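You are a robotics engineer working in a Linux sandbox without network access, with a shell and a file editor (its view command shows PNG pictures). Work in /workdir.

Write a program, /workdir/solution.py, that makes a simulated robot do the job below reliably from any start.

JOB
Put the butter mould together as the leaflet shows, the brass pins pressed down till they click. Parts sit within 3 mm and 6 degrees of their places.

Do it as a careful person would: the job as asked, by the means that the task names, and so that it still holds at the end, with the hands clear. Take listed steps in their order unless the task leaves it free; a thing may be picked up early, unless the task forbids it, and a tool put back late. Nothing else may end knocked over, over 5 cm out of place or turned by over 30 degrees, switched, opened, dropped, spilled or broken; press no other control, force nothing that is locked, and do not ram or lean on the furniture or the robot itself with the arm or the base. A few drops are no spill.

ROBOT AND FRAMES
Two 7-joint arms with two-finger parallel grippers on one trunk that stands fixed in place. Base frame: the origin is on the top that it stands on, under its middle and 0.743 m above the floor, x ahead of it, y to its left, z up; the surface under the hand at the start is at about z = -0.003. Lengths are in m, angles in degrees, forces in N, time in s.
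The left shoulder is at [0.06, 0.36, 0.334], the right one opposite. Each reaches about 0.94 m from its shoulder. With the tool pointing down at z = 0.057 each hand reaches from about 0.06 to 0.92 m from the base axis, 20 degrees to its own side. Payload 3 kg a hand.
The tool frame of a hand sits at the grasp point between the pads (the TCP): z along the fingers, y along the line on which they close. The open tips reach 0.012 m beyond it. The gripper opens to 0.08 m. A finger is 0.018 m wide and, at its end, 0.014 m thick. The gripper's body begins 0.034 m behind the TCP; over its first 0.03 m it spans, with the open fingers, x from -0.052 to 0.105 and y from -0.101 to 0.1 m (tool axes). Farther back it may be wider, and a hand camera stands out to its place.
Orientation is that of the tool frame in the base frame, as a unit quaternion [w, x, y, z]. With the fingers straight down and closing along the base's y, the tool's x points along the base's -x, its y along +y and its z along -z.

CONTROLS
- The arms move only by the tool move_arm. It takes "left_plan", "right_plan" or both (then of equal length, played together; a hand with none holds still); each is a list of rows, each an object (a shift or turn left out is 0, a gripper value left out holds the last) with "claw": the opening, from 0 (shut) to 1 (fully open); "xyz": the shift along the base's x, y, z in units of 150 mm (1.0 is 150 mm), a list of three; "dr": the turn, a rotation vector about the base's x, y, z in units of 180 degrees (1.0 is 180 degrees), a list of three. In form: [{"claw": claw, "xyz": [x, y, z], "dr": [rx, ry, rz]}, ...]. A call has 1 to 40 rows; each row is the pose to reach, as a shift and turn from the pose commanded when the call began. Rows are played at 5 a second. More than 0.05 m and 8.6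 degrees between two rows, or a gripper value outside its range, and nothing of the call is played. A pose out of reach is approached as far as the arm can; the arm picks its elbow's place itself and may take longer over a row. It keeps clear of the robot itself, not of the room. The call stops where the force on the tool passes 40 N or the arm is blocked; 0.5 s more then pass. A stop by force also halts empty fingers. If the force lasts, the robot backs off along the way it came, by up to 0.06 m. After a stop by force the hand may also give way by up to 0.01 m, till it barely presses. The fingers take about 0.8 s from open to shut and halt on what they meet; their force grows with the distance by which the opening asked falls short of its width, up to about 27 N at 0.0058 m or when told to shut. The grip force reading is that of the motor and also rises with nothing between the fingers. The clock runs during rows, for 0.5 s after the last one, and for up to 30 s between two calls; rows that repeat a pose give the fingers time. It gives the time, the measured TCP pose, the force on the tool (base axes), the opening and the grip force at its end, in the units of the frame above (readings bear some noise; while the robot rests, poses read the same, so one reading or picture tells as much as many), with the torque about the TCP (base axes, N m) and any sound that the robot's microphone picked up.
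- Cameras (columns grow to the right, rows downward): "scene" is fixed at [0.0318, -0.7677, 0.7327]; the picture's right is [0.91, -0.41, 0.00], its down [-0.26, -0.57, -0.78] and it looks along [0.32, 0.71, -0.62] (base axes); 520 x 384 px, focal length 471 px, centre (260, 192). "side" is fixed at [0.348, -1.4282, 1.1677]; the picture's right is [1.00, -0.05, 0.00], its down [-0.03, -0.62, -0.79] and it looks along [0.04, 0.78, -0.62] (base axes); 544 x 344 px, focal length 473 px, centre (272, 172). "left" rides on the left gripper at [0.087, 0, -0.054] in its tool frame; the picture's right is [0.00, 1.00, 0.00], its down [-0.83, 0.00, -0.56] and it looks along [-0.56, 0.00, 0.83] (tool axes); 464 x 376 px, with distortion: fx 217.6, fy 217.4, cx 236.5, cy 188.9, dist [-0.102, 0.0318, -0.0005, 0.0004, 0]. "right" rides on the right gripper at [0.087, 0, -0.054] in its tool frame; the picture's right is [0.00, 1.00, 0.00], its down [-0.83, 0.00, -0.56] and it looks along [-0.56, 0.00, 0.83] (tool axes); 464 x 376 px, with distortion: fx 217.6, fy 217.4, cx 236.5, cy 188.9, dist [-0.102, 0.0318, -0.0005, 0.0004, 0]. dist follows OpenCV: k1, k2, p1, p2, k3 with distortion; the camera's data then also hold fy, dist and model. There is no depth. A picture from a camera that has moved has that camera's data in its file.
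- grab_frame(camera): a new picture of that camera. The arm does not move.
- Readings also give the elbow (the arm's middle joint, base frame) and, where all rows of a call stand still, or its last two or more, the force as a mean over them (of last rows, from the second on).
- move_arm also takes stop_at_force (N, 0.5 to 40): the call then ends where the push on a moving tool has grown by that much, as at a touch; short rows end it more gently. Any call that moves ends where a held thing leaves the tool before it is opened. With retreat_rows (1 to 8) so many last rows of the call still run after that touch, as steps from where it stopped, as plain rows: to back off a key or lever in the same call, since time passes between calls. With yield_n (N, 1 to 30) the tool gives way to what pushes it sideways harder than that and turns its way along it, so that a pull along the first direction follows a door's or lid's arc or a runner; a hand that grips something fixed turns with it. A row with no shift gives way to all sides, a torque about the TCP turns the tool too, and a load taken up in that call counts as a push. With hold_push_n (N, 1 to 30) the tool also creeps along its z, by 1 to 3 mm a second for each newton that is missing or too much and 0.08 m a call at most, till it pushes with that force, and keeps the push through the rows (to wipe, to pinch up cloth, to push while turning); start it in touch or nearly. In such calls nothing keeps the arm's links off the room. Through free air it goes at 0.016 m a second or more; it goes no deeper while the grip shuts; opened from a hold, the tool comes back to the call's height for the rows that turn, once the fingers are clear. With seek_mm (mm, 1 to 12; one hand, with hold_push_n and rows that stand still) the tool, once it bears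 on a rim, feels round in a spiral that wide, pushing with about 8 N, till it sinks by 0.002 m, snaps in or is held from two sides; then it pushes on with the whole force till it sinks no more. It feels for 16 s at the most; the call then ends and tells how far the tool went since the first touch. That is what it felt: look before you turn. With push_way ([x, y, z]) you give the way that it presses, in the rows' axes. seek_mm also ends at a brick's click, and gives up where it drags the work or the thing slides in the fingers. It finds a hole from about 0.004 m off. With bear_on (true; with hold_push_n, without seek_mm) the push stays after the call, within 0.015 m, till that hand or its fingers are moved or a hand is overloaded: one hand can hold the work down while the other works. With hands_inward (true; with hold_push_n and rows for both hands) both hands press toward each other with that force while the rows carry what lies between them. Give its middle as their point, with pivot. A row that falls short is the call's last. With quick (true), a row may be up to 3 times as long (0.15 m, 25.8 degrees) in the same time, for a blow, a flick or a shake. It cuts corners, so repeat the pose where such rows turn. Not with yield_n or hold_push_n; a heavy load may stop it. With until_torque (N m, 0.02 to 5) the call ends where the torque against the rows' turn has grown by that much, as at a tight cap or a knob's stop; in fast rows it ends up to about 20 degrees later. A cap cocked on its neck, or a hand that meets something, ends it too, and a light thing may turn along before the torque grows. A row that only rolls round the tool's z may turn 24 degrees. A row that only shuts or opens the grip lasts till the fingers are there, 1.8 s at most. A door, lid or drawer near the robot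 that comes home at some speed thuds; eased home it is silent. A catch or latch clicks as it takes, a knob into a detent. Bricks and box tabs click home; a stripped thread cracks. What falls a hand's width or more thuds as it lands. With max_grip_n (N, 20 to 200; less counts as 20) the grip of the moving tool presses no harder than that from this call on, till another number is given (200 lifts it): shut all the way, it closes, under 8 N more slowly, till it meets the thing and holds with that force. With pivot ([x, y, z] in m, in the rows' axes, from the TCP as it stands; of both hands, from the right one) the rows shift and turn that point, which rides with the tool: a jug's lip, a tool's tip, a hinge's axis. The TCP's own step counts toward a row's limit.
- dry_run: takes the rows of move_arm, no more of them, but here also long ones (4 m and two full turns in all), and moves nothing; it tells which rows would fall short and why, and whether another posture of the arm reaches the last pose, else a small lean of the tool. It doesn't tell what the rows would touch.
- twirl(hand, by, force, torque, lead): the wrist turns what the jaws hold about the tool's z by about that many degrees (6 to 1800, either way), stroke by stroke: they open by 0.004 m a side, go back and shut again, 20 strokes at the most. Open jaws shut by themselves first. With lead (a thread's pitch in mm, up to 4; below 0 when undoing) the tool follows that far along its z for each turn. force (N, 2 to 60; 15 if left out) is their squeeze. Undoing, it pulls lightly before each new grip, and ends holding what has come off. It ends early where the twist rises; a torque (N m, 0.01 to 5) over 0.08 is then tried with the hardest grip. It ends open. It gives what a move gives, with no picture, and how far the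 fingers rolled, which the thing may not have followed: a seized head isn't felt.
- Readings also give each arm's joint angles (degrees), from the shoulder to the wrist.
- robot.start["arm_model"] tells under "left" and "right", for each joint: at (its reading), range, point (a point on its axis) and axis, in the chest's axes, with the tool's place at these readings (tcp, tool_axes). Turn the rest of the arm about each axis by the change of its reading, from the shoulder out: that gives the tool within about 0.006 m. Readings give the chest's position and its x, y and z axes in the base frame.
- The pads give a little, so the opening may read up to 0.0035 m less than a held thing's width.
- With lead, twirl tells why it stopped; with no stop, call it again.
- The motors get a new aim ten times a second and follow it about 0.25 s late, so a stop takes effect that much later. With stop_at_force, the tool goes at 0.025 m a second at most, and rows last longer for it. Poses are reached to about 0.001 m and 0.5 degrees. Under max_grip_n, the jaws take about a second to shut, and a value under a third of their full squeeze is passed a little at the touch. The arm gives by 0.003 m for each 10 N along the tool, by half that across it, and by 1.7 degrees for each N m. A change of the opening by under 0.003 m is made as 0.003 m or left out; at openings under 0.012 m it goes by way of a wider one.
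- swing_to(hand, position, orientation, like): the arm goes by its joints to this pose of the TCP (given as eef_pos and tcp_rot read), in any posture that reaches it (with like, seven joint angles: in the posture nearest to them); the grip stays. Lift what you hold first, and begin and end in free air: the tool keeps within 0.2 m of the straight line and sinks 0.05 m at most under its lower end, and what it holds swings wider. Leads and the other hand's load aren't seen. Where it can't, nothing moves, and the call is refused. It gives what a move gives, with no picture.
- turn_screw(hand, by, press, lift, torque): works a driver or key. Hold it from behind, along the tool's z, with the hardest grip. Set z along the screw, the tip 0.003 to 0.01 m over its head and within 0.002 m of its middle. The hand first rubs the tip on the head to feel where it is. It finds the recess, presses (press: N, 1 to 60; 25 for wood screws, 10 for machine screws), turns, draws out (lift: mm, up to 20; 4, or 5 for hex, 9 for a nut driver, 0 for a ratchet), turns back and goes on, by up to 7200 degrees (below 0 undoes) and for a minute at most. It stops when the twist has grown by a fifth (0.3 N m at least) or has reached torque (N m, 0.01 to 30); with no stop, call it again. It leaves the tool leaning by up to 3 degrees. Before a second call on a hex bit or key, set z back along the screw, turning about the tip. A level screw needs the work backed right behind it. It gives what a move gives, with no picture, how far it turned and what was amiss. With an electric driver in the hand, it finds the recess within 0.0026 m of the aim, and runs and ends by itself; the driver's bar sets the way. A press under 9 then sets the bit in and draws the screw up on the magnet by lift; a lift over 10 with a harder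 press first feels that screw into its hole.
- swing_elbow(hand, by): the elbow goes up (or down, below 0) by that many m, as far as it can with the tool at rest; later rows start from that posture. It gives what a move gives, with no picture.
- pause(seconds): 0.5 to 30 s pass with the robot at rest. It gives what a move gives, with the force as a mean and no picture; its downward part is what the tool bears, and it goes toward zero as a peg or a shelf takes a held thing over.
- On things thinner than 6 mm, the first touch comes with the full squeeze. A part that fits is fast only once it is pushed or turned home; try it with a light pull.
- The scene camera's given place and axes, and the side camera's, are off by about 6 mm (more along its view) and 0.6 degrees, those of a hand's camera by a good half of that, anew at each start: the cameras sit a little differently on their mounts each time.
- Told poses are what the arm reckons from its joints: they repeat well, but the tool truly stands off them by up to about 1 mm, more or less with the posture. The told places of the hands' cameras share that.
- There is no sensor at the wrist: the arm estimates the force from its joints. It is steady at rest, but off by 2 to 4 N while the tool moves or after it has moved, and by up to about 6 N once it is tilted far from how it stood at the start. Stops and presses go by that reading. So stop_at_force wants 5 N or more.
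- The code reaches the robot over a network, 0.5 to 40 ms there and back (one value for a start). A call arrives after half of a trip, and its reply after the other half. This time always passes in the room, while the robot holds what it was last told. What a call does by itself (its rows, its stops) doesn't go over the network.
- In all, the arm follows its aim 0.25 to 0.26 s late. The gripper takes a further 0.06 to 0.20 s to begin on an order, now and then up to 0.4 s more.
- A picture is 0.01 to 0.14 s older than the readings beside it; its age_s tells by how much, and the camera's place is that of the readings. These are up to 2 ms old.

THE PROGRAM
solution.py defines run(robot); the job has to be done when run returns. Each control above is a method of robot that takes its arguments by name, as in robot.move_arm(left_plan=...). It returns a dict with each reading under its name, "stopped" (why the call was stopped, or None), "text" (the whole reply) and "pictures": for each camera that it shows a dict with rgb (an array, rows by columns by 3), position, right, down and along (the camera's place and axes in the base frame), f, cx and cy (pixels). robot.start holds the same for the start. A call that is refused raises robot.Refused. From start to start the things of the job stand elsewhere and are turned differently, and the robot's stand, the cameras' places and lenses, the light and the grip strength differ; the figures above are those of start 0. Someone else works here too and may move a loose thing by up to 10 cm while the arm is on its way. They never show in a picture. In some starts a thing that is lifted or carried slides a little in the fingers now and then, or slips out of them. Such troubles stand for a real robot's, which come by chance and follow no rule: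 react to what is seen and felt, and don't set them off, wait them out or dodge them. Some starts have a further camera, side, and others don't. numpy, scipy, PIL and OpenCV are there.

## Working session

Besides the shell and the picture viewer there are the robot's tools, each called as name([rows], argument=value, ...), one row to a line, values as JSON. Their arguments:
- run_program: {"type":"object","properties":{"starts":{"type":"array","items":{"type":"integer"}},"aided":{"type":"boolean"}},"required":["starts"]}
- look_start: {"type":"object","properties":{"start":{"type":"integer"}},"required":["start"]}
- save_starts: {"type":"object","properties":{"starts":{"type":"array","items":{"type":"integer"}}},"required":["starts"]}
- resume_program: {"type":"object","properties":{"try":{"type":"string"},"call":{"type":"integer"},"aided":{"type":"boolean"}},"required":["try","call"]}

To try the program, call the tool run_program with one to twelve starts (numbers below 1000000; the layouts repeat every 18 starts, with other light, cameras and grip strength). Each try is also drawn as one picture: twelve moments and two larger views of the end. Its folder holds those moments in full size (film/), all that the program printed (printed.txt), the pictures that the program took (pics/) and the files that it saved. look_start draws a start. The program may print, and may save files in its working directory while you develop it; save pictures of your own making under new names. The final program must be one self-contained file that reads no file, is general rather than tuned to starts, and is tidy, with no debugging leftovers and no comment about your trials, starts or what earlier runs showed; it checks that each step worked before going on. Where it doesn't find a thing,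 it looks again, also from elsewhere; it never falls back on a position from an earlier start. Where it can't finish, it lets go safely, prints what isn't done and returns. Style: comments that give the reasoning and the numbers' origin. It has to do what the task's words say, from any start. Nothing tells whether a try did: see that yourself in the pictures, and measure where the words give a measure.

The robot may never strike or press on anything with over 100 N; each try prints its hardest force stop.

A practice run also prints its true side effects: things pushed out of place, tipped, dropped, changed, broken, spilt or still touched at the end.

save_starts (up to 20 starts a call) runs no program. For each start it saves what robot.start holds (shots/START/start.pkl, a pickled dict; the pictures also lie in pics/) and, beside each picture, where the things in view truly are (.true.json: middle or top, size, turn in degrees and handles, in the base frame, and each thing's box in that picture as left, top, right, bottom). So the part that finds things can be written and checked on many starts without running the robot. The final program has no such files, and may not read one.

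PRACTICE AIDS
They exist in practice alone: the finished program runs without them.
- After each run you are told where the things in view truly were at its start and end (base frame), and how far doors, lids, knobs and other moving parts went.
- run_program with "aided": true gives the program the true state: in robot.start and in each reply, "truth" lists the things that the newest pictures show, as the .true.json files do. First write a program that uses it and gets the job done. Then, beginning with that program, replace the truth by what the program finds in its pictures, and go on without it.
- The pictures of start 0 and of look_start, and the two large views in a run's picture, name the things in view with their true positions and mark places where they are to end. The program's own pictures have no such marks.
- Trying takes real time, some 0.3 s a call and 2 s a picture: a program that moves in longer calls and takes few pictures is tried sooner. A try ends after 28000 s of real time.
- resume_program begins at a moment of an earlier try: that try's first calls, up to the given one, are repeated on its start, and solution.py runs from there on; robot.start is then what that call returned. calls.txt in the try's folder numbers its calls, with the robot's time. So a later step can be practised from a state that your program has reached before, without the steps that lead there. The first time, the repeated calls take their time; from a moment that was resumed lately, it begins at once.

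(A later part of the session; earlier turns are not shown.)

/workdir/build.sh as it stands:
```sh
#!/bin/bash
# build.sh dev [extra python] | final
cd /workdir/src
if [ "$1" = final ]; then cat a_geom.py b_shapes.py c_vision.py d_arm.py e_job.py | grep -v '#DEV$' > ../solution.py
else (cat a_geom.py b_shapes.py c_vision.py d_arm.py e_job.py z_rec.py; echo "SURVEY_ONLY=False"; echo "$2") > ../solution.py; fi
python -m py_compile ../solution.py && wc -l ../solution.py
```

run_program(starts=[116,117,118,119,120,121,122,123,124,125,130,112], aided=true)

```text
start 116: the program ran to its end; ended at 999 s after 623 calls; force stops 0; side effects: none; picture: runs/032_start116/film.png
truly, at the start (base frame, m): butter mould base middle [0.294, -0.203, 0.007], turned -146.0 degrees; carved print block middle [0.345, -0.345, 0.007], turned -61.0 degrees; grooved side middle [0.19, 0.024, 0.036], turned 26.0 degrees; end piece middle [0.112, 0.181, 0.04], turned -54.0 degrees; wooden yoke middle [0.509, -0.236, 0.014], turned -130.0 degrees; grooved side middle [0.219, -0.035, 0.036], turned 26.0 degrees; end piece middle [0.145, 0.135, 0.04], turned -54.0 degrees; wooden yoke middle [0.642, -0.39, 0.014], turned 11.0 degrees; butter presser middle [0.399, -0.062, 0.036], turned -79.0 degrees; brass pin middle [0.184, 0.234, 0.055], turned -54.0 degrees; brass pin middle [0.218, 0.189, 0.055], turned -54.0 degrees; leaflet middle [0.532, 0.068, 0.129], turned -57.0 degrees; long drainer middle [0.204, -0.005, 0.006], turned -64.0 degrees; short drainer middle [0.161, 0.182, 0.011], turned -54.0 degrees
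truly, at the end (base frame, m): butter mould base middle [0.294, -0.203, 0.007], turned -146.0 degrees; carved print block middle [0.294, -0.204, 0.023], turned 34.0 degrees; grooved side middle [0.275, -0.176, 0.042], turned -146.0 degrees; end piece middle [0.244, -0.238, 0.046], turned 34.0 degrees; wooden yoke middle [0.359, -0.159, 0.072], turned -146.0 degrees; grooved side middle [0.312, -0.231, 0.042], turned 34.0 degrees; end piece middle [0.345, -0.17, 0.046], turned 34.0 degrees; wooden yoke middle [0.23, -0.248, 0.072], turned -146.0 degrees; butter presser middle [0.295, -0.203, 0.074], turned 34.0 degrees; brass pin middle [0.229, -0.247, 0.057], turned 50.0 degrees; brass pin middle [0.359, -0.159, 0.057], turned -176.0 degrees
Setback: the yoke slipped out of the fingers.
Setback: the yoke slipped out of the fingers.
Setback: the left arm cannot reach its goal.
Setback: the brass pin does not seem to lie as it did.
The butter mould is put together.
cpu 191 calls 624 pics 98

start 117: the program ran to its end; ended at 774 s after 527 calls; force stops 0; side effects: none; picture: runs/032_start117/film.png
truly, at the start (base frame, m): butter mould base middle [0.191, -0.177, 0.003], turned -176.0 degrees; carved print block middle [0.287, -0.383, 0.002], turned -146.0 degrees; grooved side middle [0.285, 0.028, 0.032], turned 6.0 degrees; end piece middle [0.354, 0.177, 0.036], turned -72.0 degrees; wooden yoke middle [0.448, -0.414, 0.01], turned 39.0 degrees; grooved side middle [0.292, -0.038, 0.032], turned 6.0 degrees; end piece middle [0.371, 0.124, 0.036], turned -72.0 degrees; wooden yoke middle [0.386, -0.558, 0.01], turned 179.0 degrees; butter presser middle [0.436, -0.274, 0.032], turned -17.0 degrees; brass pin middle [0.439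, 0.205, 0.051], turned -72.0 degrees; brass pin middle [0.457, 0.152, 0.051], turned -72.0 degrees; leaflet middle [0.649, -0.207, 0.124], turned -90.0 degrees; short drainer middle [0.401, 0.163, 0.007], turned -72.0 degrees; long drainer middle [0.288, -0.005, 0.002], turned -84.0 degrees
truly, at the end (base frame, m): butter mould base middle [0.191, -0.177, 0.003], turned -176.0 degrees; carved print block middle [0.192, -0.177, 0.019], turned -176.0 degrees; grooved side middle [0.189, -0.144, 0.038], turned -176.0 degrees; end piece middle [0.131, -0.181, 0.042], turned -176.0 degrees; wooden yoke middle [0.27, -0.171, 0.068], turned -176.0 degrees; grooved side middle [0.194, -0.21, 0.038], turned 4.0 degrees; end piece middle [0.252, -0.173, 0.042], turned -176.0 degrees; wooden yoke middle [0.114, -0.182, 0.068], turned 4.0 degrees; butter presser middle [0.192, -0.177, 0.07], turned -177.0 degrees; brass pin middle [0.269, -0.171, 0.053], turned -176.0 degrees; brass pin middle [0.114, -0.182, 0.053], turned 93.0 degrees
Setback: the end piece slipped out of the fingers.
Setback: the yoke slipped out of the fingers.
Setback: the brass pin slipped out of the fingers.
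Setback: things near the presser have been moved.
The butter mould is put together.
cpu 126 calls 528 pics 82

start 118: the simulator could not run this start; take another

start 119: the program ran to its end; ended at 760 s after 493 calls; force stops 0; side effects: none; picture: runs/032_start119/film.png
truly, at the start (base frame, m): butter mould base middle [0.258, -0.27, 0.005], turned -169.0 degrees; carved print block middle [0.243, -0.387, 0.005], turned -177.0 degrees; grooved side middle [0.241, -0.049, 0.034], turned 31.0 degrees; end piece middle [0.229, 0.15, 0.038], turned -95.0 degrees; wooden yoke middle [0.311, -0.635, 0.012], turned 45.0 degrees; grooved side middle [0.275, -0.106, 0.034], turned 31.0 degrees; end piece middle [0.224, 0.094, 0.038], turned -95.0 degrees; wooden yoke middle [0.439, -0.736, 0.012], turned 8.0 degrees; butter presser middle [0.427, -0.449, 0.034], turned -157.0 degrees; brass pin middle [0.319, 0.142, 0.053], turned -95.0 degrees; brass pin middle [0.314, 0.086, 0.053], turned -95.0 degrees; leaflet middle [0.621, -0.12, 0.127], turned -81.0 degrees; long drainer middle [0.258, -0.077, 0.004], turned -59.0 degrees; short drainer middle [0.267, 0.118, 0.009], turned -95.0 degrees
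truly, at the end (base frame, m): butter mould base middle [0.297, -0.263, 0.005], turned 167.0 degrees; carved print block middle [0.297, -0.264, 0.022], turned 167.0 degrees; grooved side middle [0.29, -0.296, 0.04], turned -13.0 degrees; end piece middle [0.356, -0.277, 0.044], turned -13.0 degrees; wooden yoke middle [0.221, -0.247, 0.07], turned 167.0 degrees; grooved side middle [0.304, -0.231, 0.04], turned 167.0 degrees; end piece middle [0.238, -0.25, 0.044], turned 167.0 degrees; wooden yoke middle [0.374, -0.281, 0.07], turned 167.0 degrees; butter presser middle [0.299, -0.262, 0.072], turned 167.0 degrees; brass pin middle [0.373, -0.281, 0.056], turned -133.0 degrees; brass pin middle [0.221, -0.246, 0.056], turned -74.0 degrees
Setback: the end piece slipped out of the fingers.
The butter mould is put together.
cpu 126 calls 494 pics 81

start 120: the program ran to its end; ended at 665 s after 436 calls; force stops 0; side effects: none; picture: runs/032_start120/film.png
truly, at the start (base frame, m): butter mould base middle [0.291, -0.032, 0.001], turned 33.0 degrees; carved print block middle [0.417, -0.079, 0.001], turned -142.0 degrees; grooved side middle [0.161, 0.094, 0.03], turned 32.0 degrees; end piece middle [0.156, 0.254, 0.034], turned -39.0 degrees; wooden yoke middle [0.63, -0.427, 0.008], turned 41.0 degrees; grooved side middle [0.196, 0.038, 0.03], turned 32.0 degrees; end piece middle [0.199, 0.219, 0.034], turned -39.0 degrees; wooden yoke middle [0.463, -0.518, 0.008], turned -82.0 degrees; butter presser middle [0.489, -0.289, 0.03], turned 46.0 degrees; brass pin middle [0.212, 0.324, 0.049], turned -39.0 degrees; brass pin middle [0.256, 0.289, 0.049], turned -39.0 degrees; leaflet middle [0.534, 0.083, 0.123], turned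 -58.0 degrees; short drainer middle [0.202, 0.268, 0.005], turned -39.0 degrees
truly, at the end (base frame, m): butter mould base middle [0.292, -0.033, 0.001], turned 34.0 degrees; carved print block middle [0.292, -0.033, 0.017], turned -146.0 degrees; grooved side middle [0.31, -0.06, 0.036], turned 34.0 degrees; end piece middle [0.241, -0.066, 0.04], turned -146.0 degrees; wooden yoke middle [0.357, 0.011, 0.066], turned -147.0 degrees; grooved side middle [0.274, -0.005, 0.036], turned -146.0 degrees; end piece middle [0.342, 0.001, 0.04], turned 34.0 degrees; wooden yoke middle [0.228, -0.075, 0.066], turned 34.0 degrees; butter presser middle [0.292, -0.033, 0.068], turned 34.0 degrees; brass pin middle [0.228, -0.075, 0.051], turned 34.0 degrees; brass pin middle [0.357, 0.011, 0.052], turned -175.0 degrees
The butter mould is put together.
cpu 116 calls 437 pics 70

start 121: the program ran to its end; ended at 578 s after 387 calls; force stops 0; side effects: none; picture: runs/032_start121/film.png
truly, at the start (base frame, m): butter mould base middle [0.264, 0.163, 0.002], turned -4.0 degrees; carved print block middle [0.396, -0.07, 0.002], turned 108.0 degrees; grooved side middle [0.476, 0.336, 0.031], turned -19.0 degrees; end piece middle [0.362, 0.512, 0.035], turned -105.0 degrees; wooden yoke middle [0.183, 0.012, 0.009], turned 94.0 degrees; grooved side middle [0.454, 0.274, 0.031], turned -19.0 degrees; end piece middle [0.347, 0.458, 0.035], turned -105.0 degrees; wooden yoke middle [0.315, -0.27, 0.009], turned 124.0 degrees; butter presser middle [0.483, 0.077, 0.031], turned 87.0 degrees; brass pin middle [0.449, 0.489, 0.05], turned -105.0 degrees; brass pin middle [0.434, 0.435, 0.05], turned -105.0 degrees; leaflet middle [0.672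, 0.08, 0.124], turned -99.0 degrees; short drainer middle [0.393, 0.475, 0.006], turned -105.0 degrees; long drainer middle [0.465, 0.305, 0.001], turned -109.0 degrees
truly, at the end (base frame, m): butter mould base middle [0.264, 0.163, 0.002], turned -3.0 degrees; carved print block middle [0.264, 0.163, 0.018], turned 177.0 degrees; grooved side middle [0.261, 0.13, 0.037], turned -3.0 degrees; end piece middle [0.324, 0.159, 0.041], turned 177.0 degrees; wooden yoke middle [0.342, 0.157, 0.067], turned -3.0 degrees; grooved side middle [0.266, 0.196, 0.037], turned 177.0 degrees; end piece middle [0.203, 0.166, 0.041], turned 177.0 degrees; wooden yoke middle [0.187, 0.168, 0.067], turned 177.0 degrees; butter presser middle [0.263, 0.162, 0.069], turned -3.0 degrees; brass pin middle [0.187, 0.167, 0.052], turned 177.0 degrees; brass pin middle [0.342, 0.158, 0.053], turned -62.0 degrees
The butter mould is put together.
cpu 91 calls 388 pics 65

start 122: the program ran to its end; ended at 625 s after 434 calls; force stops 0; side effects: none; picture: runs/032_start122/film.png
truly, at the start (base frame, m): butter mould base middle [0.251, -0.305, 0.01], turned 157.0 degrees; carved print block middle [0.435, -0.293, 0.01], turned 101.0 degrees; grooved side middle [0.422, -0.006, 0.039], turned 6.0 degrees; end piece middle [0.286, 0.129, 0.043], turned -91.0 degrees; wooden yoke middle [0.43, -0.433, 0.017], turned -165.0 degrees; grooved side middle [0.429, -0.071, 0.039], turned 6.0 degrees; end piece middle [0.285, 0.073, 0.043], turned -91.0 degrees; wooden yoke middle [0.525, -0.525, 0.017], turned 89.0 degrees; butter presser middle [0.348, -0.537, 0.039], turned -131.0 degrees; brass pin middle [0.376, 0.127, 0.058], turned -91.0 degrees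; brass pin middle [0.375, 0.071, 0.058], turned -91.0 degrees; leaflet middle [0.677, -0.208, 0.132], turned -80.0 degrees; long drainer middle [0.426, -0.039, 0.009], turned -84.0 degrees; short drainer middle [0.326, 0.1, 0.014], turned -91.0 degrees
truly, at the end (base frame, m): butter mould base middle [0.251, -0.305, 0.01], turned 157.0 degrees; carved print block middle [0.252, -0.306, 0.026], turned -23.0 degrees; grooved side middle [0.239, -0.336, 0.045], turned -23.0 degrees; end piece middle [0.196, -0.281, 0.049], turned -23.0 degrees; wooden yoke middle [0.181, -0.276, 0.075], turned 157.0 degrees; grooved side middle [0.265, -0.275, 0.045], turned 157.0 degrees; end piece middle [0.308, -0.329, 0.049], turned 157.0 degrees; wooden yoke middle [0.324, -0.337, 0.075], turned 156.0 degrees; butter presser middle [0.251, -0.306, 0.077], turned -23.0 degrees; brass pin middle [0.181, -0.275, 0.06], turned -54.0 degrees; brass pin middle [0.324, -0.337, 0.06], turned 126.0 degrees
The butter mould is put together.
cpu 76 calls 435 pics 64

start 123: the program ran to its end; ended at 561 s after 378 calls; force stops 0; side effects: none; picture: runs/032_start123/film.png
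truly, at the start (base frame, m): butter mould base middle [0.396, -0.242, 0.006], turned -172.0 degrees; carved print block middle [0.317, -0.398, 0.006], turned -90.0 degrees; grooved side middle [0.356, -0.025, 0.035], turned -12.0 degrees; end piece middle [0.399, 0.155, 0.039], turned -125.0 degrees; wooden yoke middle [0.173, -0.658, 0.013], turned 179.0 degrees; grooved side middle [0.341, -0.09, 0.035], turned -12.0 degrees; end piece middle [0.366, 0.109, 0.039], turned -125.0 degrees; wooden yoke middle [0.268, -0.518, 0.013], turned -11.0 degrees; butter presser middle [0.393, -0.529, 0.035], turned -180.0 degrees; brass pin middle [0.472, 0.103, 0.054], turned -125.0 degrees; brass pin middle [0.44, 0.057, 0.054], turned -125.0 degrees; leaflet middle [0.621, -0.299, 0.128], turned -99.0 degrees; short drainer middle [0.415, 0.109, 0.01], turned -125.0 degrees; long drainer middle [0.349, -0.057, 0.005], turned -102.0 degrees
truly, at the end (base frame, m): butter mould base middle [0.396, -0.243, 0.006], turned -172.0 degrees; carved print block middle [0.396, -0.243, 0.022], turned 8.0 degrees; grooved side middle [0.392, -0.211, 0.041], turned -172.0 degrees; end piece middle [0.456, -0.235, 0.045], turned -172.0 degrees; wooden yoke middle [0.474, -0.232, 0.071], turned -171.0 degrees; grooved side middle [0.401, -0.276, 0.041], turned 8.0 degrees; end piece middle [0.337, -0.252, 0.045], turned 8.0 degrees; wooden yoke middle [0.319, -0.255, 0.071], turned -172.0 degrees; butter presser middle [0.396, -0.243, 0.073], turned 8.0 degrees; brass pin middle [0.473, -0.232, 0.056], turned -142.0 degrees; brass pin middle [0.319, -0.255, 0.056], turned -141.0 degrees
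The butter mould is put together.
cpu 92 calls 379 pics 63

start 124: the simulator could not run this start; take another

start 125: the program ran to its end; ended at 707 s after 468 calls; force stops 0; side effects: none; picture: runs/032_start125/film.png
truly, at the start (base frame, m): butter mould base middle [0.256, 0.227, 0.004], turned 131.0 degrees; carved print block middle [0.269, 0.009, 0.004], turned -73.0 degrees; grooved side middle [0.341, 0.469, 0.033], turned -14.0 degrees; end piece middle [0.293, 0.627, 0.037], turned -99.0 degrees; wooden yoke middle [0.37, -0.246, 0.011], turned 125.0 degrees; grooved side middle [0.325, 0.405, 0.033], turned -14.0 degrees; end piece middle [0.284, 0.572, 0.037], turned -99.0 degrees; wooden yoke middle [0.442, 0.012, 0.011], turned 1.0 degrees; butter presser middle [0.457, 0.187, 0.033], turned -29.0 degrees; brass pin middle [0.382, 0.612, 0.052], turned -99.0 degrees; brass pin middle [0.372, 0.557, 0.052], turned -99.0 degrees; leaflet middle [0.653, 0.173, 0.126], turned -97.0 degrees; long drainer middle [0.333, 0.437, 0.003], turned -104.0 degrees; short drainer middle [0.328, 0.593, 0.008], turned -99.0 degrees
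truly, at the end (base frame, m): butter mould base middle [0.282, 0.256, 0.004], turned 108.0 degrees; carved print block middle [0.282, 0.256, 0.02], turned -72.0 degrees; grooved side middle [0.313, 0.266, 0.039], turned 108.0 degrees; end piece middle [0.301, 0.198, 0.043], turned -72.0 degrees; wooden yoke middle [0.257, 0.331, 0.069], turned 108.0 degrees; grooved side middle [0.251, 0.246, 0.039], turned -72.0 degrees; end piece middle [0.263, 0.314, 0.043], turned 108.0 degrees; wooden yoke middle [0.307, 0.182, 0.069], turned -72.0 degrees; butter presser middle [0.282, 0.257, 0.071], turned 108.0 degrees; brass pin middle [0.258, 0.33, 0.054], turned -162.0 degrees; brass pin middle [0.307, 0.182, 0.055], turned -162.0 degrees
The butter mould is put together.
cpu 108 calls 469 pics 74

start 130: the program ran to its end; ended at 572 s after 387 calls; force stops 0; side effects: none; picture: runs/032_start130/film.png
truly, at the start (base frame, m): butter mould base middle [0.359, 0.209, 0.005], turned -96.0 degrees; carved print block middle [0.289, 0.011, 0.005], turned -70.0 degrees; grooved side middle [0.435, 0.429, 0.034], turned -1.0 degrees; end piece middle [0.344, 0.62, 0.038], turned -121.0 degrees; wooden yoke middle [0.46, -0.153, 0.012], turned 52.0 degrees; grooved side middle [0.435, 0.363, 0.034], turned -1.0 degrees; end piece middle [0.315, 0.572, 0.038], turned -121.0 degrees; wooden yoke middle [0.439, -0.004, 0.012], turned 66.0 degrees; butter presser middle [0.478, 0.15, 0.034], turned 71.0 degrees; brass pin middle [0.421, 0.574, 0.053], turned -121.0 degrees; brass pin middle [0.392, 0.526, 0.053], turned -121.0 degrees; short drainer middle [0.364, 0.576, 0.009], turned -121.0 degrees; long drainer middle [0.435, 0.396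, 0.004], turned -91.0 degrees; leaflet middle [0.659, 0.152, 0.127], turned -94.0 degrees
truly, at the end (base frame, m): butter mould base middle [0.358, 0.209, 0.005], turned -96.0 degrees; carved print block middle [0.358, 0.208, 0.021], turned -96.0 degrees; grooved side middle [0.326, 0.212, 0.04], turned -96.0 degrees; end piece middle [0.352, 0.149, 0.044], turned 84.0 degrees; wooden yoke middle [0.35, 0.13, 0.07], turned 84.0 degrees; grooved side middle [0.391, 0.205, 0.04], turned 84.0 degrees; end piece middle [0.366, 0.269, 0.044], turned -96.0 degrees; wooden yoke middle [0.368, 0.287, 0.07], turned 84.0 degrees; butter presser middle [0.359, 0.21, 0.072], turned 84.0 degrees; brass pin middle [0.35, 0.131, 0.056], turned 84.0 degrees; brass pin middle [0.368, 0.286, 0.056], turned -157.0 degrees
The butter mould is put together.
cpu 87 calls 388 pics 66

start 112: the program ran to its end; ended at 596 s after 412 calls; force stops 0; side effects: none; picture: runs/032_start112/film.png
truly, at the start (base frame, m): butter mould base middle [0.359, 0.209, 0.002], turned -96.0 degrees; carved print block middle [0.289, 0.011, 0.002], turned -70.0 degrees; grooved side middle [0.435, 0.429, 0.031], turned -1.0 degrees; end piece middle [0.344, 0.62, 0.035], turned -121.0 degrees; wooden yoke middle [0.46, -0.153, 0.009], turned 52.0 degrees; grooved side middle [0.435, 0.363, 0.031], turned -1.0 degrees; end piece middle [0.315, 0.572, 0.035], turned -121.0 degrees; wooden yoke middle [0.439, -0.004, 0.009], turned 66.0 degrees; butter presser middle [0.478, 0.15, 0.031], turned 71.0 degrees; brass pin middle [0.421, 0.574, 0.05], turned -121.0 degrees; brass pin middle [0.392, 0.526, 0.05], turned -121.0 degrees; short drainer middle [0.363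, 0.576, 0.006], turned -121.0 degrees; long drainer middle [0.435, 0.396, 0.001], turned -91.0 degrees; leaflet middle [0.659, 0.152, 0.124], turned -94.0 degrees
truly, at the end (base frame, m): butter mould base middle [0.359, 0.209, 0.002], turned -96.0 degrees; carved print block middle [0.359, 0.209, 0.018], turned -96.0 degrees; grooved side middle [0.326, 0.212, 0.037], turned -96.0 degrees; end piece middle [0.352, 0.148, 0.041], turned -96.0 degrees; wooden yoke middle [0.366, 0.288, 0.067], turned 84.0 degrees; grooved side middle [0.391, 0.205, 0.037], turned 84.0 degrees; end piece middle [0.365, 0.269, 0.041], turned -96.0 degrees; wooden yoke middle [0.351, 0.132, 0.067], turned 84.0 degrees; butter presser middle [0.359, 0.209, 0.069], turned -96.0 degrees; brass pin middle [0.367, 0.287, 0.052], turned 23.0 degrees; brass pin middle [0.351, 0.131, 0.052], turned -36.0 degrees
Setback: the brass pin slipped out of the fingers.
Setback: the presser does not seem to lie as it did.
The butter mould is put together.
cpu 94 calls 413 pics 71
```

```bash
cd /workdir && ./build.sh final && wc -l solution.py && awk 'length>120' solution.py | head; grep -nE "note\(|SURVEY_ONLY|#DEV|truth|pickle|open\(" solution.py | head; grep -niE "start [0-9]|trial|earlier run|tried" solution.py | head -20; python -c "import ast;ast.parse(open('solution.py').read());print('ok')"
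```

```text
2044 ../solution.py
2044 solution.py
123:    The gap along any direction is a lower bound of the distance. Tried are the 15
1016:        The last joint is tried every 15 degrees. The other six then follow in closed
1672:        untried = [drag for drag in drags if all(differs(drag, done, 0.01, 6) for done in support.drags)]
1673:        spots = support.local @ inv(support.drags[-1]) @ untried
1805:        arm.failures.append(nudge.tool)  # should the part have stayed, another way is tried
ok
```

```bash
cd /workdir && sed -n 1,420p solution.py
```

```text
"""Put the butter mould together in the leaflet's order.

Print block, two grooved sides (grooves inward), two end pieces, two yokes, two
brass pins (pressed till they click), presser.

The hand cameras survey the table; things are found by colour and shape and then
measured by fitting their models' edges, which also calibrates the cameras' mounts
and gives the table's height. For each part a planner picks the arm and the grasp.
The part is measured again just before it is gripped, once more in the fingers
together with the mould, and a last time in its seat; the depth at which it touches
down tells whether it is home. Where a hand has no room, a drainer or the mould is
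first drawn aside a little. What has been moved or has slipped out of the fingers is
looked for from several sides and taken up again, however it lies.

Poses are 4x4 matrices in the base frame. Lengths are in m unless marked mm.
"""
import itertools
from collections import namedtuple
from contextlib import suppress
from functools import cache

import cv2
import numpy as np
from scipy.spatial import ConvexHull, KDTree
from scipy.spatial.transform import Rotation

MM = 0.001


class Setback(Exception):
    """A step did not work; the job looks again and plans anew."""


# ---------------------------------------------------------------------------
# Poses and boxes
# ---------------------------------------------------------------------------

def pose(position=(0, 0, 0), axes=np.eye(3)):
    T = np.eye(4)
    T[:3, :3], T[:3, 3] = axes, position
    return T


def turn(axis, degrees):
    return pose(axes=Rotation.from_euler(axis, degrees, degrees=True).as_matrix())


def place_mm(x, y, z, yaw=0):
    return pose(np.array([x, y, z]) * MM) @ turn("z", yaw)


def raised(T, height):
    return pose((0, 0, height)) @ T


def apply(T, points):
    return np.asarray(points) @ T[:3, :3].T + T[:3, 3]


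def unit(v):
    return v / (norm(v, axis=-1, keepdims=True) + 1e-12)


def pointing(a, b):
    """A pose at a, with its z towards b."""
    return pose(a, Rotation.align_vectors([np.subtract(b, a)], [(0, 0, 1)])[0].as_matrix())


def from_vector(v):
    """Pose from a shift and a rotation vector (radians)."""
    return pose(v[:3], Rotation.from_rotvec(v[3:]).as_matrix())


def to_vector(T):
    return np.r_[T[:3, 3], Rotation.from_matrix(T[:3, :3]).as_rotvec()]


def differs(A, B, distance, degrees):
    gap = to_vector(inv(A) @ B)
    return norm(gap[:3]) > distance or norm(gap[3:]) > np.radians(degrees)


inv, norm = np.linalg.inv, np.linalg.norm
DOWN = turn("y", 180)  # fingers straight down, closing along y

# Boxes with rounded corners: their poses (..., n, 4, 4) and, for each, three half
# extents and a radius. With extents of zero they also serve as capsules.
Boxes = namedtuple("Boxes", "T size")


def boxes_around(solids, radius=0.0):
    low = np.array([s.min(0) for s in solids])
    high = np.array([s.max(0) for s in solids])
    return Boxes(np.array([pose(c) for c in (low + high) / 2]),
                 np.c_[(high - low) / 2, np.full(len(solids), radius)])


def capsule(a, b, radius):
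    half = norm(np.subtract(b, a)) / 2
    return Boxes((pointing(a, b) @ pose((0, 0, half)))[None], np.array([[0, 0, half, radius]]))


def moved(T, boxes):
    """The boxes carried along by one pose, or by each of a stack of poses."""
    return Boxes(T[..., None, :, :] @ boxes.T, boxes.size)


def grown(boxes, margin):
    return Boxes(boxes.T, boxes.size + (0, 0, 0, margin))


def some(boxes, start, stop=None):
    return Boxes(boxes.T[..., start:stop, :, :], boxes.size[start:stop])


def joined(groups):
    return Boxes(np.concatenate([g.T for g in groups], -3), np.vstack([g.size for g in groups]))


def clearance(moving, fixed, enough=0.06):
    """For each of a stack of box sets, its least distance from the fixed boxes.

    The gap along any direction is a lower bound of the distance. Tried are the 15
    separating axes and the line between the boxes' (nearly) closest points.
    """
    def nearest(T, half, point):
        local = np.einsum("...ji,...j->...i", T[..., :3, :3], point - T[..., :3, 3])
        local = np.clip(local, -half, half)
        return np.einsum("...ij,...j->...i", T[..., :3, :3], local) + T[..., :3, 3]

    centres = moving.T[:, :, None, :3, 3]
    rough = norm(nearest(fixed.T, fixed.size[:, :3], centres) - centres, axis=-1)
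    rough -= (norm(moving.size[:, :3], axis=1) + moving.size[:, 3])[:, None] + fixed.size[:, 3]
    k, i, j = np.nonzero(rough < enough)
    A, a, B, b = moving.T[k, i], moving.size[i], fixed.T[j], fixed.size[j]
    on_a = A[:, :3, 3]
    for _ in range(3):
        on_b = nearest(B, b[:, :3], on_a)
        on_a = nearest(A, a[:, :3], on_b)
    u, v = A[:, :3, :3].transpose(0, 2, 1), B[:, :3, :3].transpose(0, 2, 1)
    crossed = np.cross(u[:, :, None], v[:, None]).reshape(-1, 9, 3)
    axes = np.concatenate([u, v, crossed, (on_b - on_a)[:, None]], 1) + 1e-9
    axes /= norm(axes, axis=2, keepdims=True)
    gaps = (abs(axes @ (B - A)[:, :3, 3:]) - abs(axes @ A[:, :3, :3]) @ a[:, :3, None]
            - abs(axes @ B[:, :3, :3]) @ b[:, :3, None])
    least = np.full(len(moving.T), enough)
    np.minimum.at(least, k, gaps.max((1, 2), initial=-1) - a[:, 3] - b[:, 3])
    return least


# ---------------------------------------------------------------------------
# The things. Their measured sizes are in mm, the origin is the middle of the foot.
# ---------------------------------------------------------------------------

def cuboid(*ranges):
    """Corners of a box; a range is (from, to), or a width about zero."""
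    spans = [r if np.ndim(r) else (-r / 2, r / 2) for r in ranges]
    return np.array(list(itertools.product(*spans))) * MM


def rectangle(length, width, z, x=0, y=0):
    corners = ((1, 1), (-1, 1), (-1, -1), (1, -1))
    return np.array([(x + i * length / 2, y + j * width / 2, z) for i, j in corners]) * MM


def circle(radius, z, x=0, y=0):
    a = np.radians(np.arange(0, 360, 22.5))
    return np.c_[x + radius * np.cos(a), y + radius * np.sin(a), z + 0 * a] * MM


def slab(length, width, foot, top, foot_chamfer=0, top_chamfer=0):
    levels = ((foot, foot_chamfer), (foot + foot_chamfer, 0), (top - top_chamfer, 0), (top, top_chamfer))
    return np.vstack([rectangle(length - 2 * c, width - 2 * c, z) for z, c in levels])


def turned(*profile):
    """A round solid from (radius, height) pairs."""
    return np.vstack([circle(r, z) for r, z in profile])


class Shape:
    """Convex solids, and the outlines of holes in their top (marks)."""

    def __init__(self, name, colour, solids, marks=(), grips=(), is_round=False):
        self.name, self.colour, self.solids = name, colour, solids
        self.grips, self.is_round = grips, is_round  # the boxes that fingers take; round about z?
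        self.boxes = boxes_around(solids)
        self.corners = np.vstack(solids)
        self.planes, edges = [], []
        hulls = [ConvexHull(points) for points in solids]
        for index, hull in enumerate(hulls):
            self.planes.append(np.unique(hull.equations.round(6), axis=0))
            for face, neighbours in enumerate(hull.neighbors):
                for k, other in enumerate(neighbours):
                    normals = hull.equations[[face, other], :3]
                    if other > face and normals[0] @ normals[1] < 0.9999:
                        edges.append((hull.points[np.delete(hull.simplices[face], k)], normals, index))
        for mark in marks:
            edges += [(mark[[k - 1, k]], [(0, 0, 1)] * 2, -1) for k in range(len(mark))]
        self.ends, self.normals, self.owner = (np.array(column) for column in zip(*edges))
        self.middle = np.average(self.boxes.T[:, :3, 3], axis=0, weights=[h.volume for h in hulls])
        self.radius = norm(self.corners - self.middle, axis=1).max()

    def outside(self, points):
        """How far the points lie outside (below zero: inside)."""
        return np.min([(points @ p[:, :3].T + p[:, 3]).max(1) for p in self.planes], 0)

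    def hides(self, eye, points, owner=None):
        """Which points the solids hide from the eye (or touch), other than each point's own solid."""
        hidden = np.zeros(len(points), bool)
        sight = points - eye
        if (norm(np.cross(sight, self.middle - eye), axis=1) < self.radius * norm(sight, axis=1)).any():
            for index, planes in enumerate(self.planes):
                a, b = (p @ planes[:, :3].T + planes[:, 3] - 0.3 * MM for p in (points, eye))
                crossing = a / (a - b + 1e-12)
                enters, leaves = np.where(a > 0, crossing, 0).max(1), np.where(b > 0, crossing, 1).min(1)
                hidden |= (enters <= leaves) & ~((a > 0) & (b > 0)).any(1) & (owner != index)
        return hidden

    def outline(self, eye, step):
        """Points `step` radians apart on the edges that show: silhouette, sharp folds, marks.

        Returns them with their edges' directions and outward normals.
        """
        start, along = self.ends[:, 0], self.ends[:, 1] - self.ends[:, 0]
        sight = eye - self.ends.mean(1)
        distance = norm(sight, axis=1)
        facing = np.einsum("ijk,ik->ij", self.normals, sight) / distance[:, None]
        sharp = ((self.normals[:, 0] * self.normals[:, 1]).sum(1) < 0.3) | (self.owner < 0)
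        shows = (facing.prod(1) < 0) | (sharp & (facing > 0.12).all(1))
        angle = np.r_[0, np.cumsum(shows * norm(np.cross(along, sight), axis=1) / distance ** 2)]
        at = np.arange(step / 2, angle[-1], step)
        edge = np.searchsorted(angle, at) - 1
        points = start[edge] + along[edge] * ((at - angle[edge]) / np.diff(angle)[edge])[:, None]
        lifted = points + np.outer(self.owner[edge] < 0, (0, 0, 0.5 * MM))
        seen = ~self.hides(eye, lifted, self.owner[edge])
        return points[seen], along[edge[seen]], self.normals[edge[seen]].sum(1)


def side_solids():
    """A 176 x 14 x 64 board less two grooves, 11 wide and 5 deep, in its +y face."""
    board = slab(176, 14, 0, 64, 1.2, 1.2)
    cuts = [((-88, -7), (88, 2)), ((-88, 2), (-66, 7)), ((-55, 2), (55, 7)), ((66, 2), (88, 7))]
    return [np.clip(board, np.r_[low, 0] * MM, np.r_[high, 64] * MM) for low, high in cuts]


BOTH = (1, -1)
TABLE = np.array([0.83, 1.37])  # depth and length, in m
BASE = Shape("base", "yellow", [cuboid(210, 116, (0, 22))],
             [rectangle(93.2, 37.2, 22)] + [rectangle(177.4, 15.2, 22, y=33 * s) for s in BOTH]
             + [circle(4.6, 22, x=78 * s) for s in BOTH])
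BLOCK = Shape("print block", "red", [slab(107.6, 49.9, 5.5, 21.5, 0.3, 0.9), slab(92, 36, 0, 5.5, 1.3)],
              [circle(6.1, 21.5, x=7.7 * s) * (1, 1.2, 1) for s in BOTH],  # the carving's two ovals
              grips=[cuboid(107.6, 49.9, (5.5, 21.5))])
SIDE = Shape("grooved side", "yellow", side_solids(), grips=[cuboid(176, 14, (0, 64))])
END = Shape("end piece", "yellow", [slab(10, 60.8, 0, 56, 2, 2)], grips=[cuboid(10, 60.8, (0, 56))])
YOKE = Shape("yoke", "red",
             [cuboid(18, 104, (20, 36))]
             + [np.vstack([cuboid(18, (40.6 * s, 52 * s), (5.7, 20)), cuboid(18, (43.4 * s, 52 * s), (0, 0))])
                for s in BOTH],
             [circle(4.6, 36)], grips=[cuboid(18, 104, (20, 36))])
PIN = Shape("brass pin", "brass",
            [turned((2.4, 0), (3.9, 3.7), (3.9, 86.4)), turned((9, 86.4), (9.9, 88.3), (9.9, 102.3), (6, 105.6))],
            # The head is taken a little high, to keep the fingers off the yoke; the shaft only to fetch a fallen pin.
            grips=[cuboid(20, 20, (86, 112)), cuboid(7.8, 7.8, (0, 86))], is_round=True)
PRESSER = Shape("presser", "yellow",
                [slab(107, 49.3, 0, 11.6, 1.7, 0.7), turned((9, 11.6), (9, 50)),
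                 turned((9, 50), (15, 58), (15, 75), (10.7, 78.5), (2, 80))],
                grips=[cuboid(30, 30, (50, 80))], is_round=True)
LONG_DRAINER = Shape("long drainer", "yellow", [cuboid(116, 200, (0, 20))])
SHORT_DRAINER = Shape("short drainer", "yellow", [cuboid(104, 170, (0, 30))])
# The leaflet is a board that leans back by 30 degrees on its stand; its x points away from the reader.
LEANING = place_mm(-96, 0, 3) @ turn("y", 30)
LEAFLET = Shape("leaflet", "paper", [apply(LEANING, cuboid((0, 4), 420, (0, 302)))])
LEAFLET.boxes = moved(LEANING, boxes_around([cuboid((0, 150), 420, (0, 302))], 3 * MM))

# Where the drainers' slots hold their parts.
RACKS = {
    LONG_DRAINER: [(SIDE, place_mm(33 * s, 0, 8, 90)) for s in BOTH],
    SHORT_DRAINER: [(END, place_mm(28 * s, -40, 16)) for s in BOTH] + [(PIN, place_mm(28 * s, 50, 6)) for s in BOTH],
}

# The leaflet's steps: each kind of part with its seats on the base. The sides sink
# 8 mm into their slots, the yokes' bars rest on them, the pins' heads on the yokes.
STEPS = [
    (BLOCK, [place_mm(0, 0, 16.5)]),
    (SIDE, [place_mm(0, -33, 14), place_mm(0, 33, 14, 180)]),
    (END, [place_mm(60.5 * s, 0, 22) for s in BOTH]),
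    (YOKE, [place_mm(78 * s, 0, 58) for s in BOTH]),
    (PIN, [place_mm(78 * s, 0, 8) for s in BOTH]),
    (PRESSER, [place_mm(0, 0, 38)]),
]


def equal_turns(shape):
    """The turns about its own z that leave a part looking and fitting the same."""
    step = {SIDE: 360, LONG_DRAINER: 360, SHORT_DRAINER: 360, LEAFLET: 360, PIN: 30}.get(shape, 180)
    return [turn("z", a) for a in range(0, 360, step)]


def tidied(shape, T):
    """Of the poses that look like this one, the one that suits the planner's grasps and seats."""
    if shape in (SIDE, END) and T[2, 2] < 0:  # they are the same upside down
        return T @ pose(shape.middle) @ turn("y", 180) @ pose(-shape.middle)
    if shape is PIN:  # its y level
        return T @ turn("z", np.degrees(np.arctan2(T[2, 1], T[2, 0])))
    return T


@cache
def resting_poses(shape):
    """The distinct ways a part can rest on a level top at the origin, upright first."""
    hull = ConvexHull(shape.corners)
    found = []
    for plane in sorted(np.unique(hull.equations.round(5), axis=0), key=lambda plane: plane[2]):
        T = pose(axes=Rotation.align_vectors([(0, 0, -1)], [plane[:3]])[0].as_matrix()) @ pose(-shape.middle)
        height = -apply(T, shape.corners)[:, 2].min()
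        plumb = apply(inv(T), circle(50, -1000) * height)  # under its middle, when tipped by 3 degrees any way
        stands = (plumb @ hull.equations[:, :3].T + hull.equations[:, 3]).max() < 0.02 * MM
        if stands and all(norm(apply(E, T[2, :3]) - old[2, :3]) > 0.3 for old in found for E in equal_turns(shape)):
            found.append(raised(tidied(shape, T) if shape is PIN else T, height))
    return found


# ---------------------------------------------------------------------------
# Seeing
# ---------------------------------------------------------------------------

def play(shift_mm, turn_degrees):
    """How far a pose may be off (one sigma) along and about the x, y and z of what carries it."""
    return np.r_[np.broadcast_to(shift_mm, 3) * MM, np.radians(np.broadcast_to(turn_degrees, 3))]


LYING = play((30, 30, 0.5), (0.15, 0.15, 20))  # free on the table; the rest is the arm's own error
SLOTTED = play((1, 1, 0.1), (0.15, 0.15, 1.5))  # it stands on its slot's floor
# A held part, in level axes with y across the pads. These centre it, but it may sink or pivot between them.
HELD = play((0.3, 0.3, 8), 0.3)
PIVOTED = play((0.6, 0.3, 8), (0.5, 5, 0.5))
SLID = play((8, 0.3, 8), (0.5, 10, 0.5))
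ASTRAY = play(10, 10)
CHANCE, SEEN, GOOD, SURE = 0.2, 0.45, 0.55, 0.75  # values of Scene.match: a right pose gives 0.55 to 0.95


class Frame:
    """A pose that pictures can correct: its `rest` pose on the parent, and an offset from that.

    The offset goes along and about the axes of a hinge; by default the parent's, at the rest position.
    """

    def __init__(self, parent, rest, freedom):
        self.put(parent, rest, freedom)

    def put(self, parent, rest, freedom, hinge=None):
        self.parent, self.rest, self.freedom, self.own_hinge, self.offset = parent, rest, freedom, hinge, np.zeros(6)

    def hand_to(self, parent, freedom):
        self.put(parent, inv(parent.T) @ self.T, freedom)

    @property
    def carrier(self):
        return self.parent.T if self.parent else pose()

    @property
    def hinge(self):
        return pose(self.rest[:3, 3]) if self.own_hinge is None else self.own_hinge

    @property
    def local(self):
        return self.hinge @ from_vector(self.offset) @ inv(self.hinge) @ self.rest

    @property
    def T(self):
        return self.carrier @ self.local

    def rides_on(self, other):
        return self is other or (isinstance(self.parent, Frame) and self.parent.rides_on(other))


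class Thing(Frame):
    def __init__(self, shape, parent, rest, freedom):
        super().__init__(parent, rest, freedom)
        self.shape = shape
        self.drags = [pose()]  # where each of the robot's own drags has left it, from where it would be without them

    @property
    def boxes(self):
        return moved(self.T, self.shape.boxes)

    @property
    def middle(self):
        return apply(self.T, self.shape.middle)


def gap_to(things, points):
    """How far each point lies outside all the things."""
    return np.min([thing.shape.outside(apply(inv(thing.T), points)) for thing in things] + [np.ones(len(points))], 0)


def sample(image, pixels, how=cv2.INTER_LINEAR):
    return cv2.remap(image, pixels.astype(np.float32), None, how)


Edges = namedtuple("Edges", "points slopes misses weights colours")


class View(Frame):
    """A hand camera's picture. Its own offset is the error of the arm's told pose."""

    def __init__(self, picture, mount, robot_boxes):
        axes = Rotation.from_matrix(np.c_[picture["right"], picture["down"], picture["along"]]).as_matrix()
        super().__init__(None, pose(picture["position"], axes), play(0.4, 0.09))
        self.mount, self.lens = mount, np.array(picture["dist"], float)
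        self.focal, self.centre = np.array([picture["f"], picture["fy"]]), np.array([picture["cx"], picture["cy"]])
        self.image = cv2.GaussianBlur(picture["rgb"].astype(np.float32), (0, 0), 0.6)
        height, width = self.image.shape[:2]
        coarse = np.dstack(np.meshgrid(np.arange(0.5, width, 2), np.arange(0.5, height, 2)))
        self.rays = self.rays_of(coarse).T.astype(np.float32)
        self.free_depth = np.pad(self.depth_of(robot_boxes)[4:-4, 4:-4], 4)

        # Colours are taken relative to the table's grey: the darker of the nearly neutral pixels.
```

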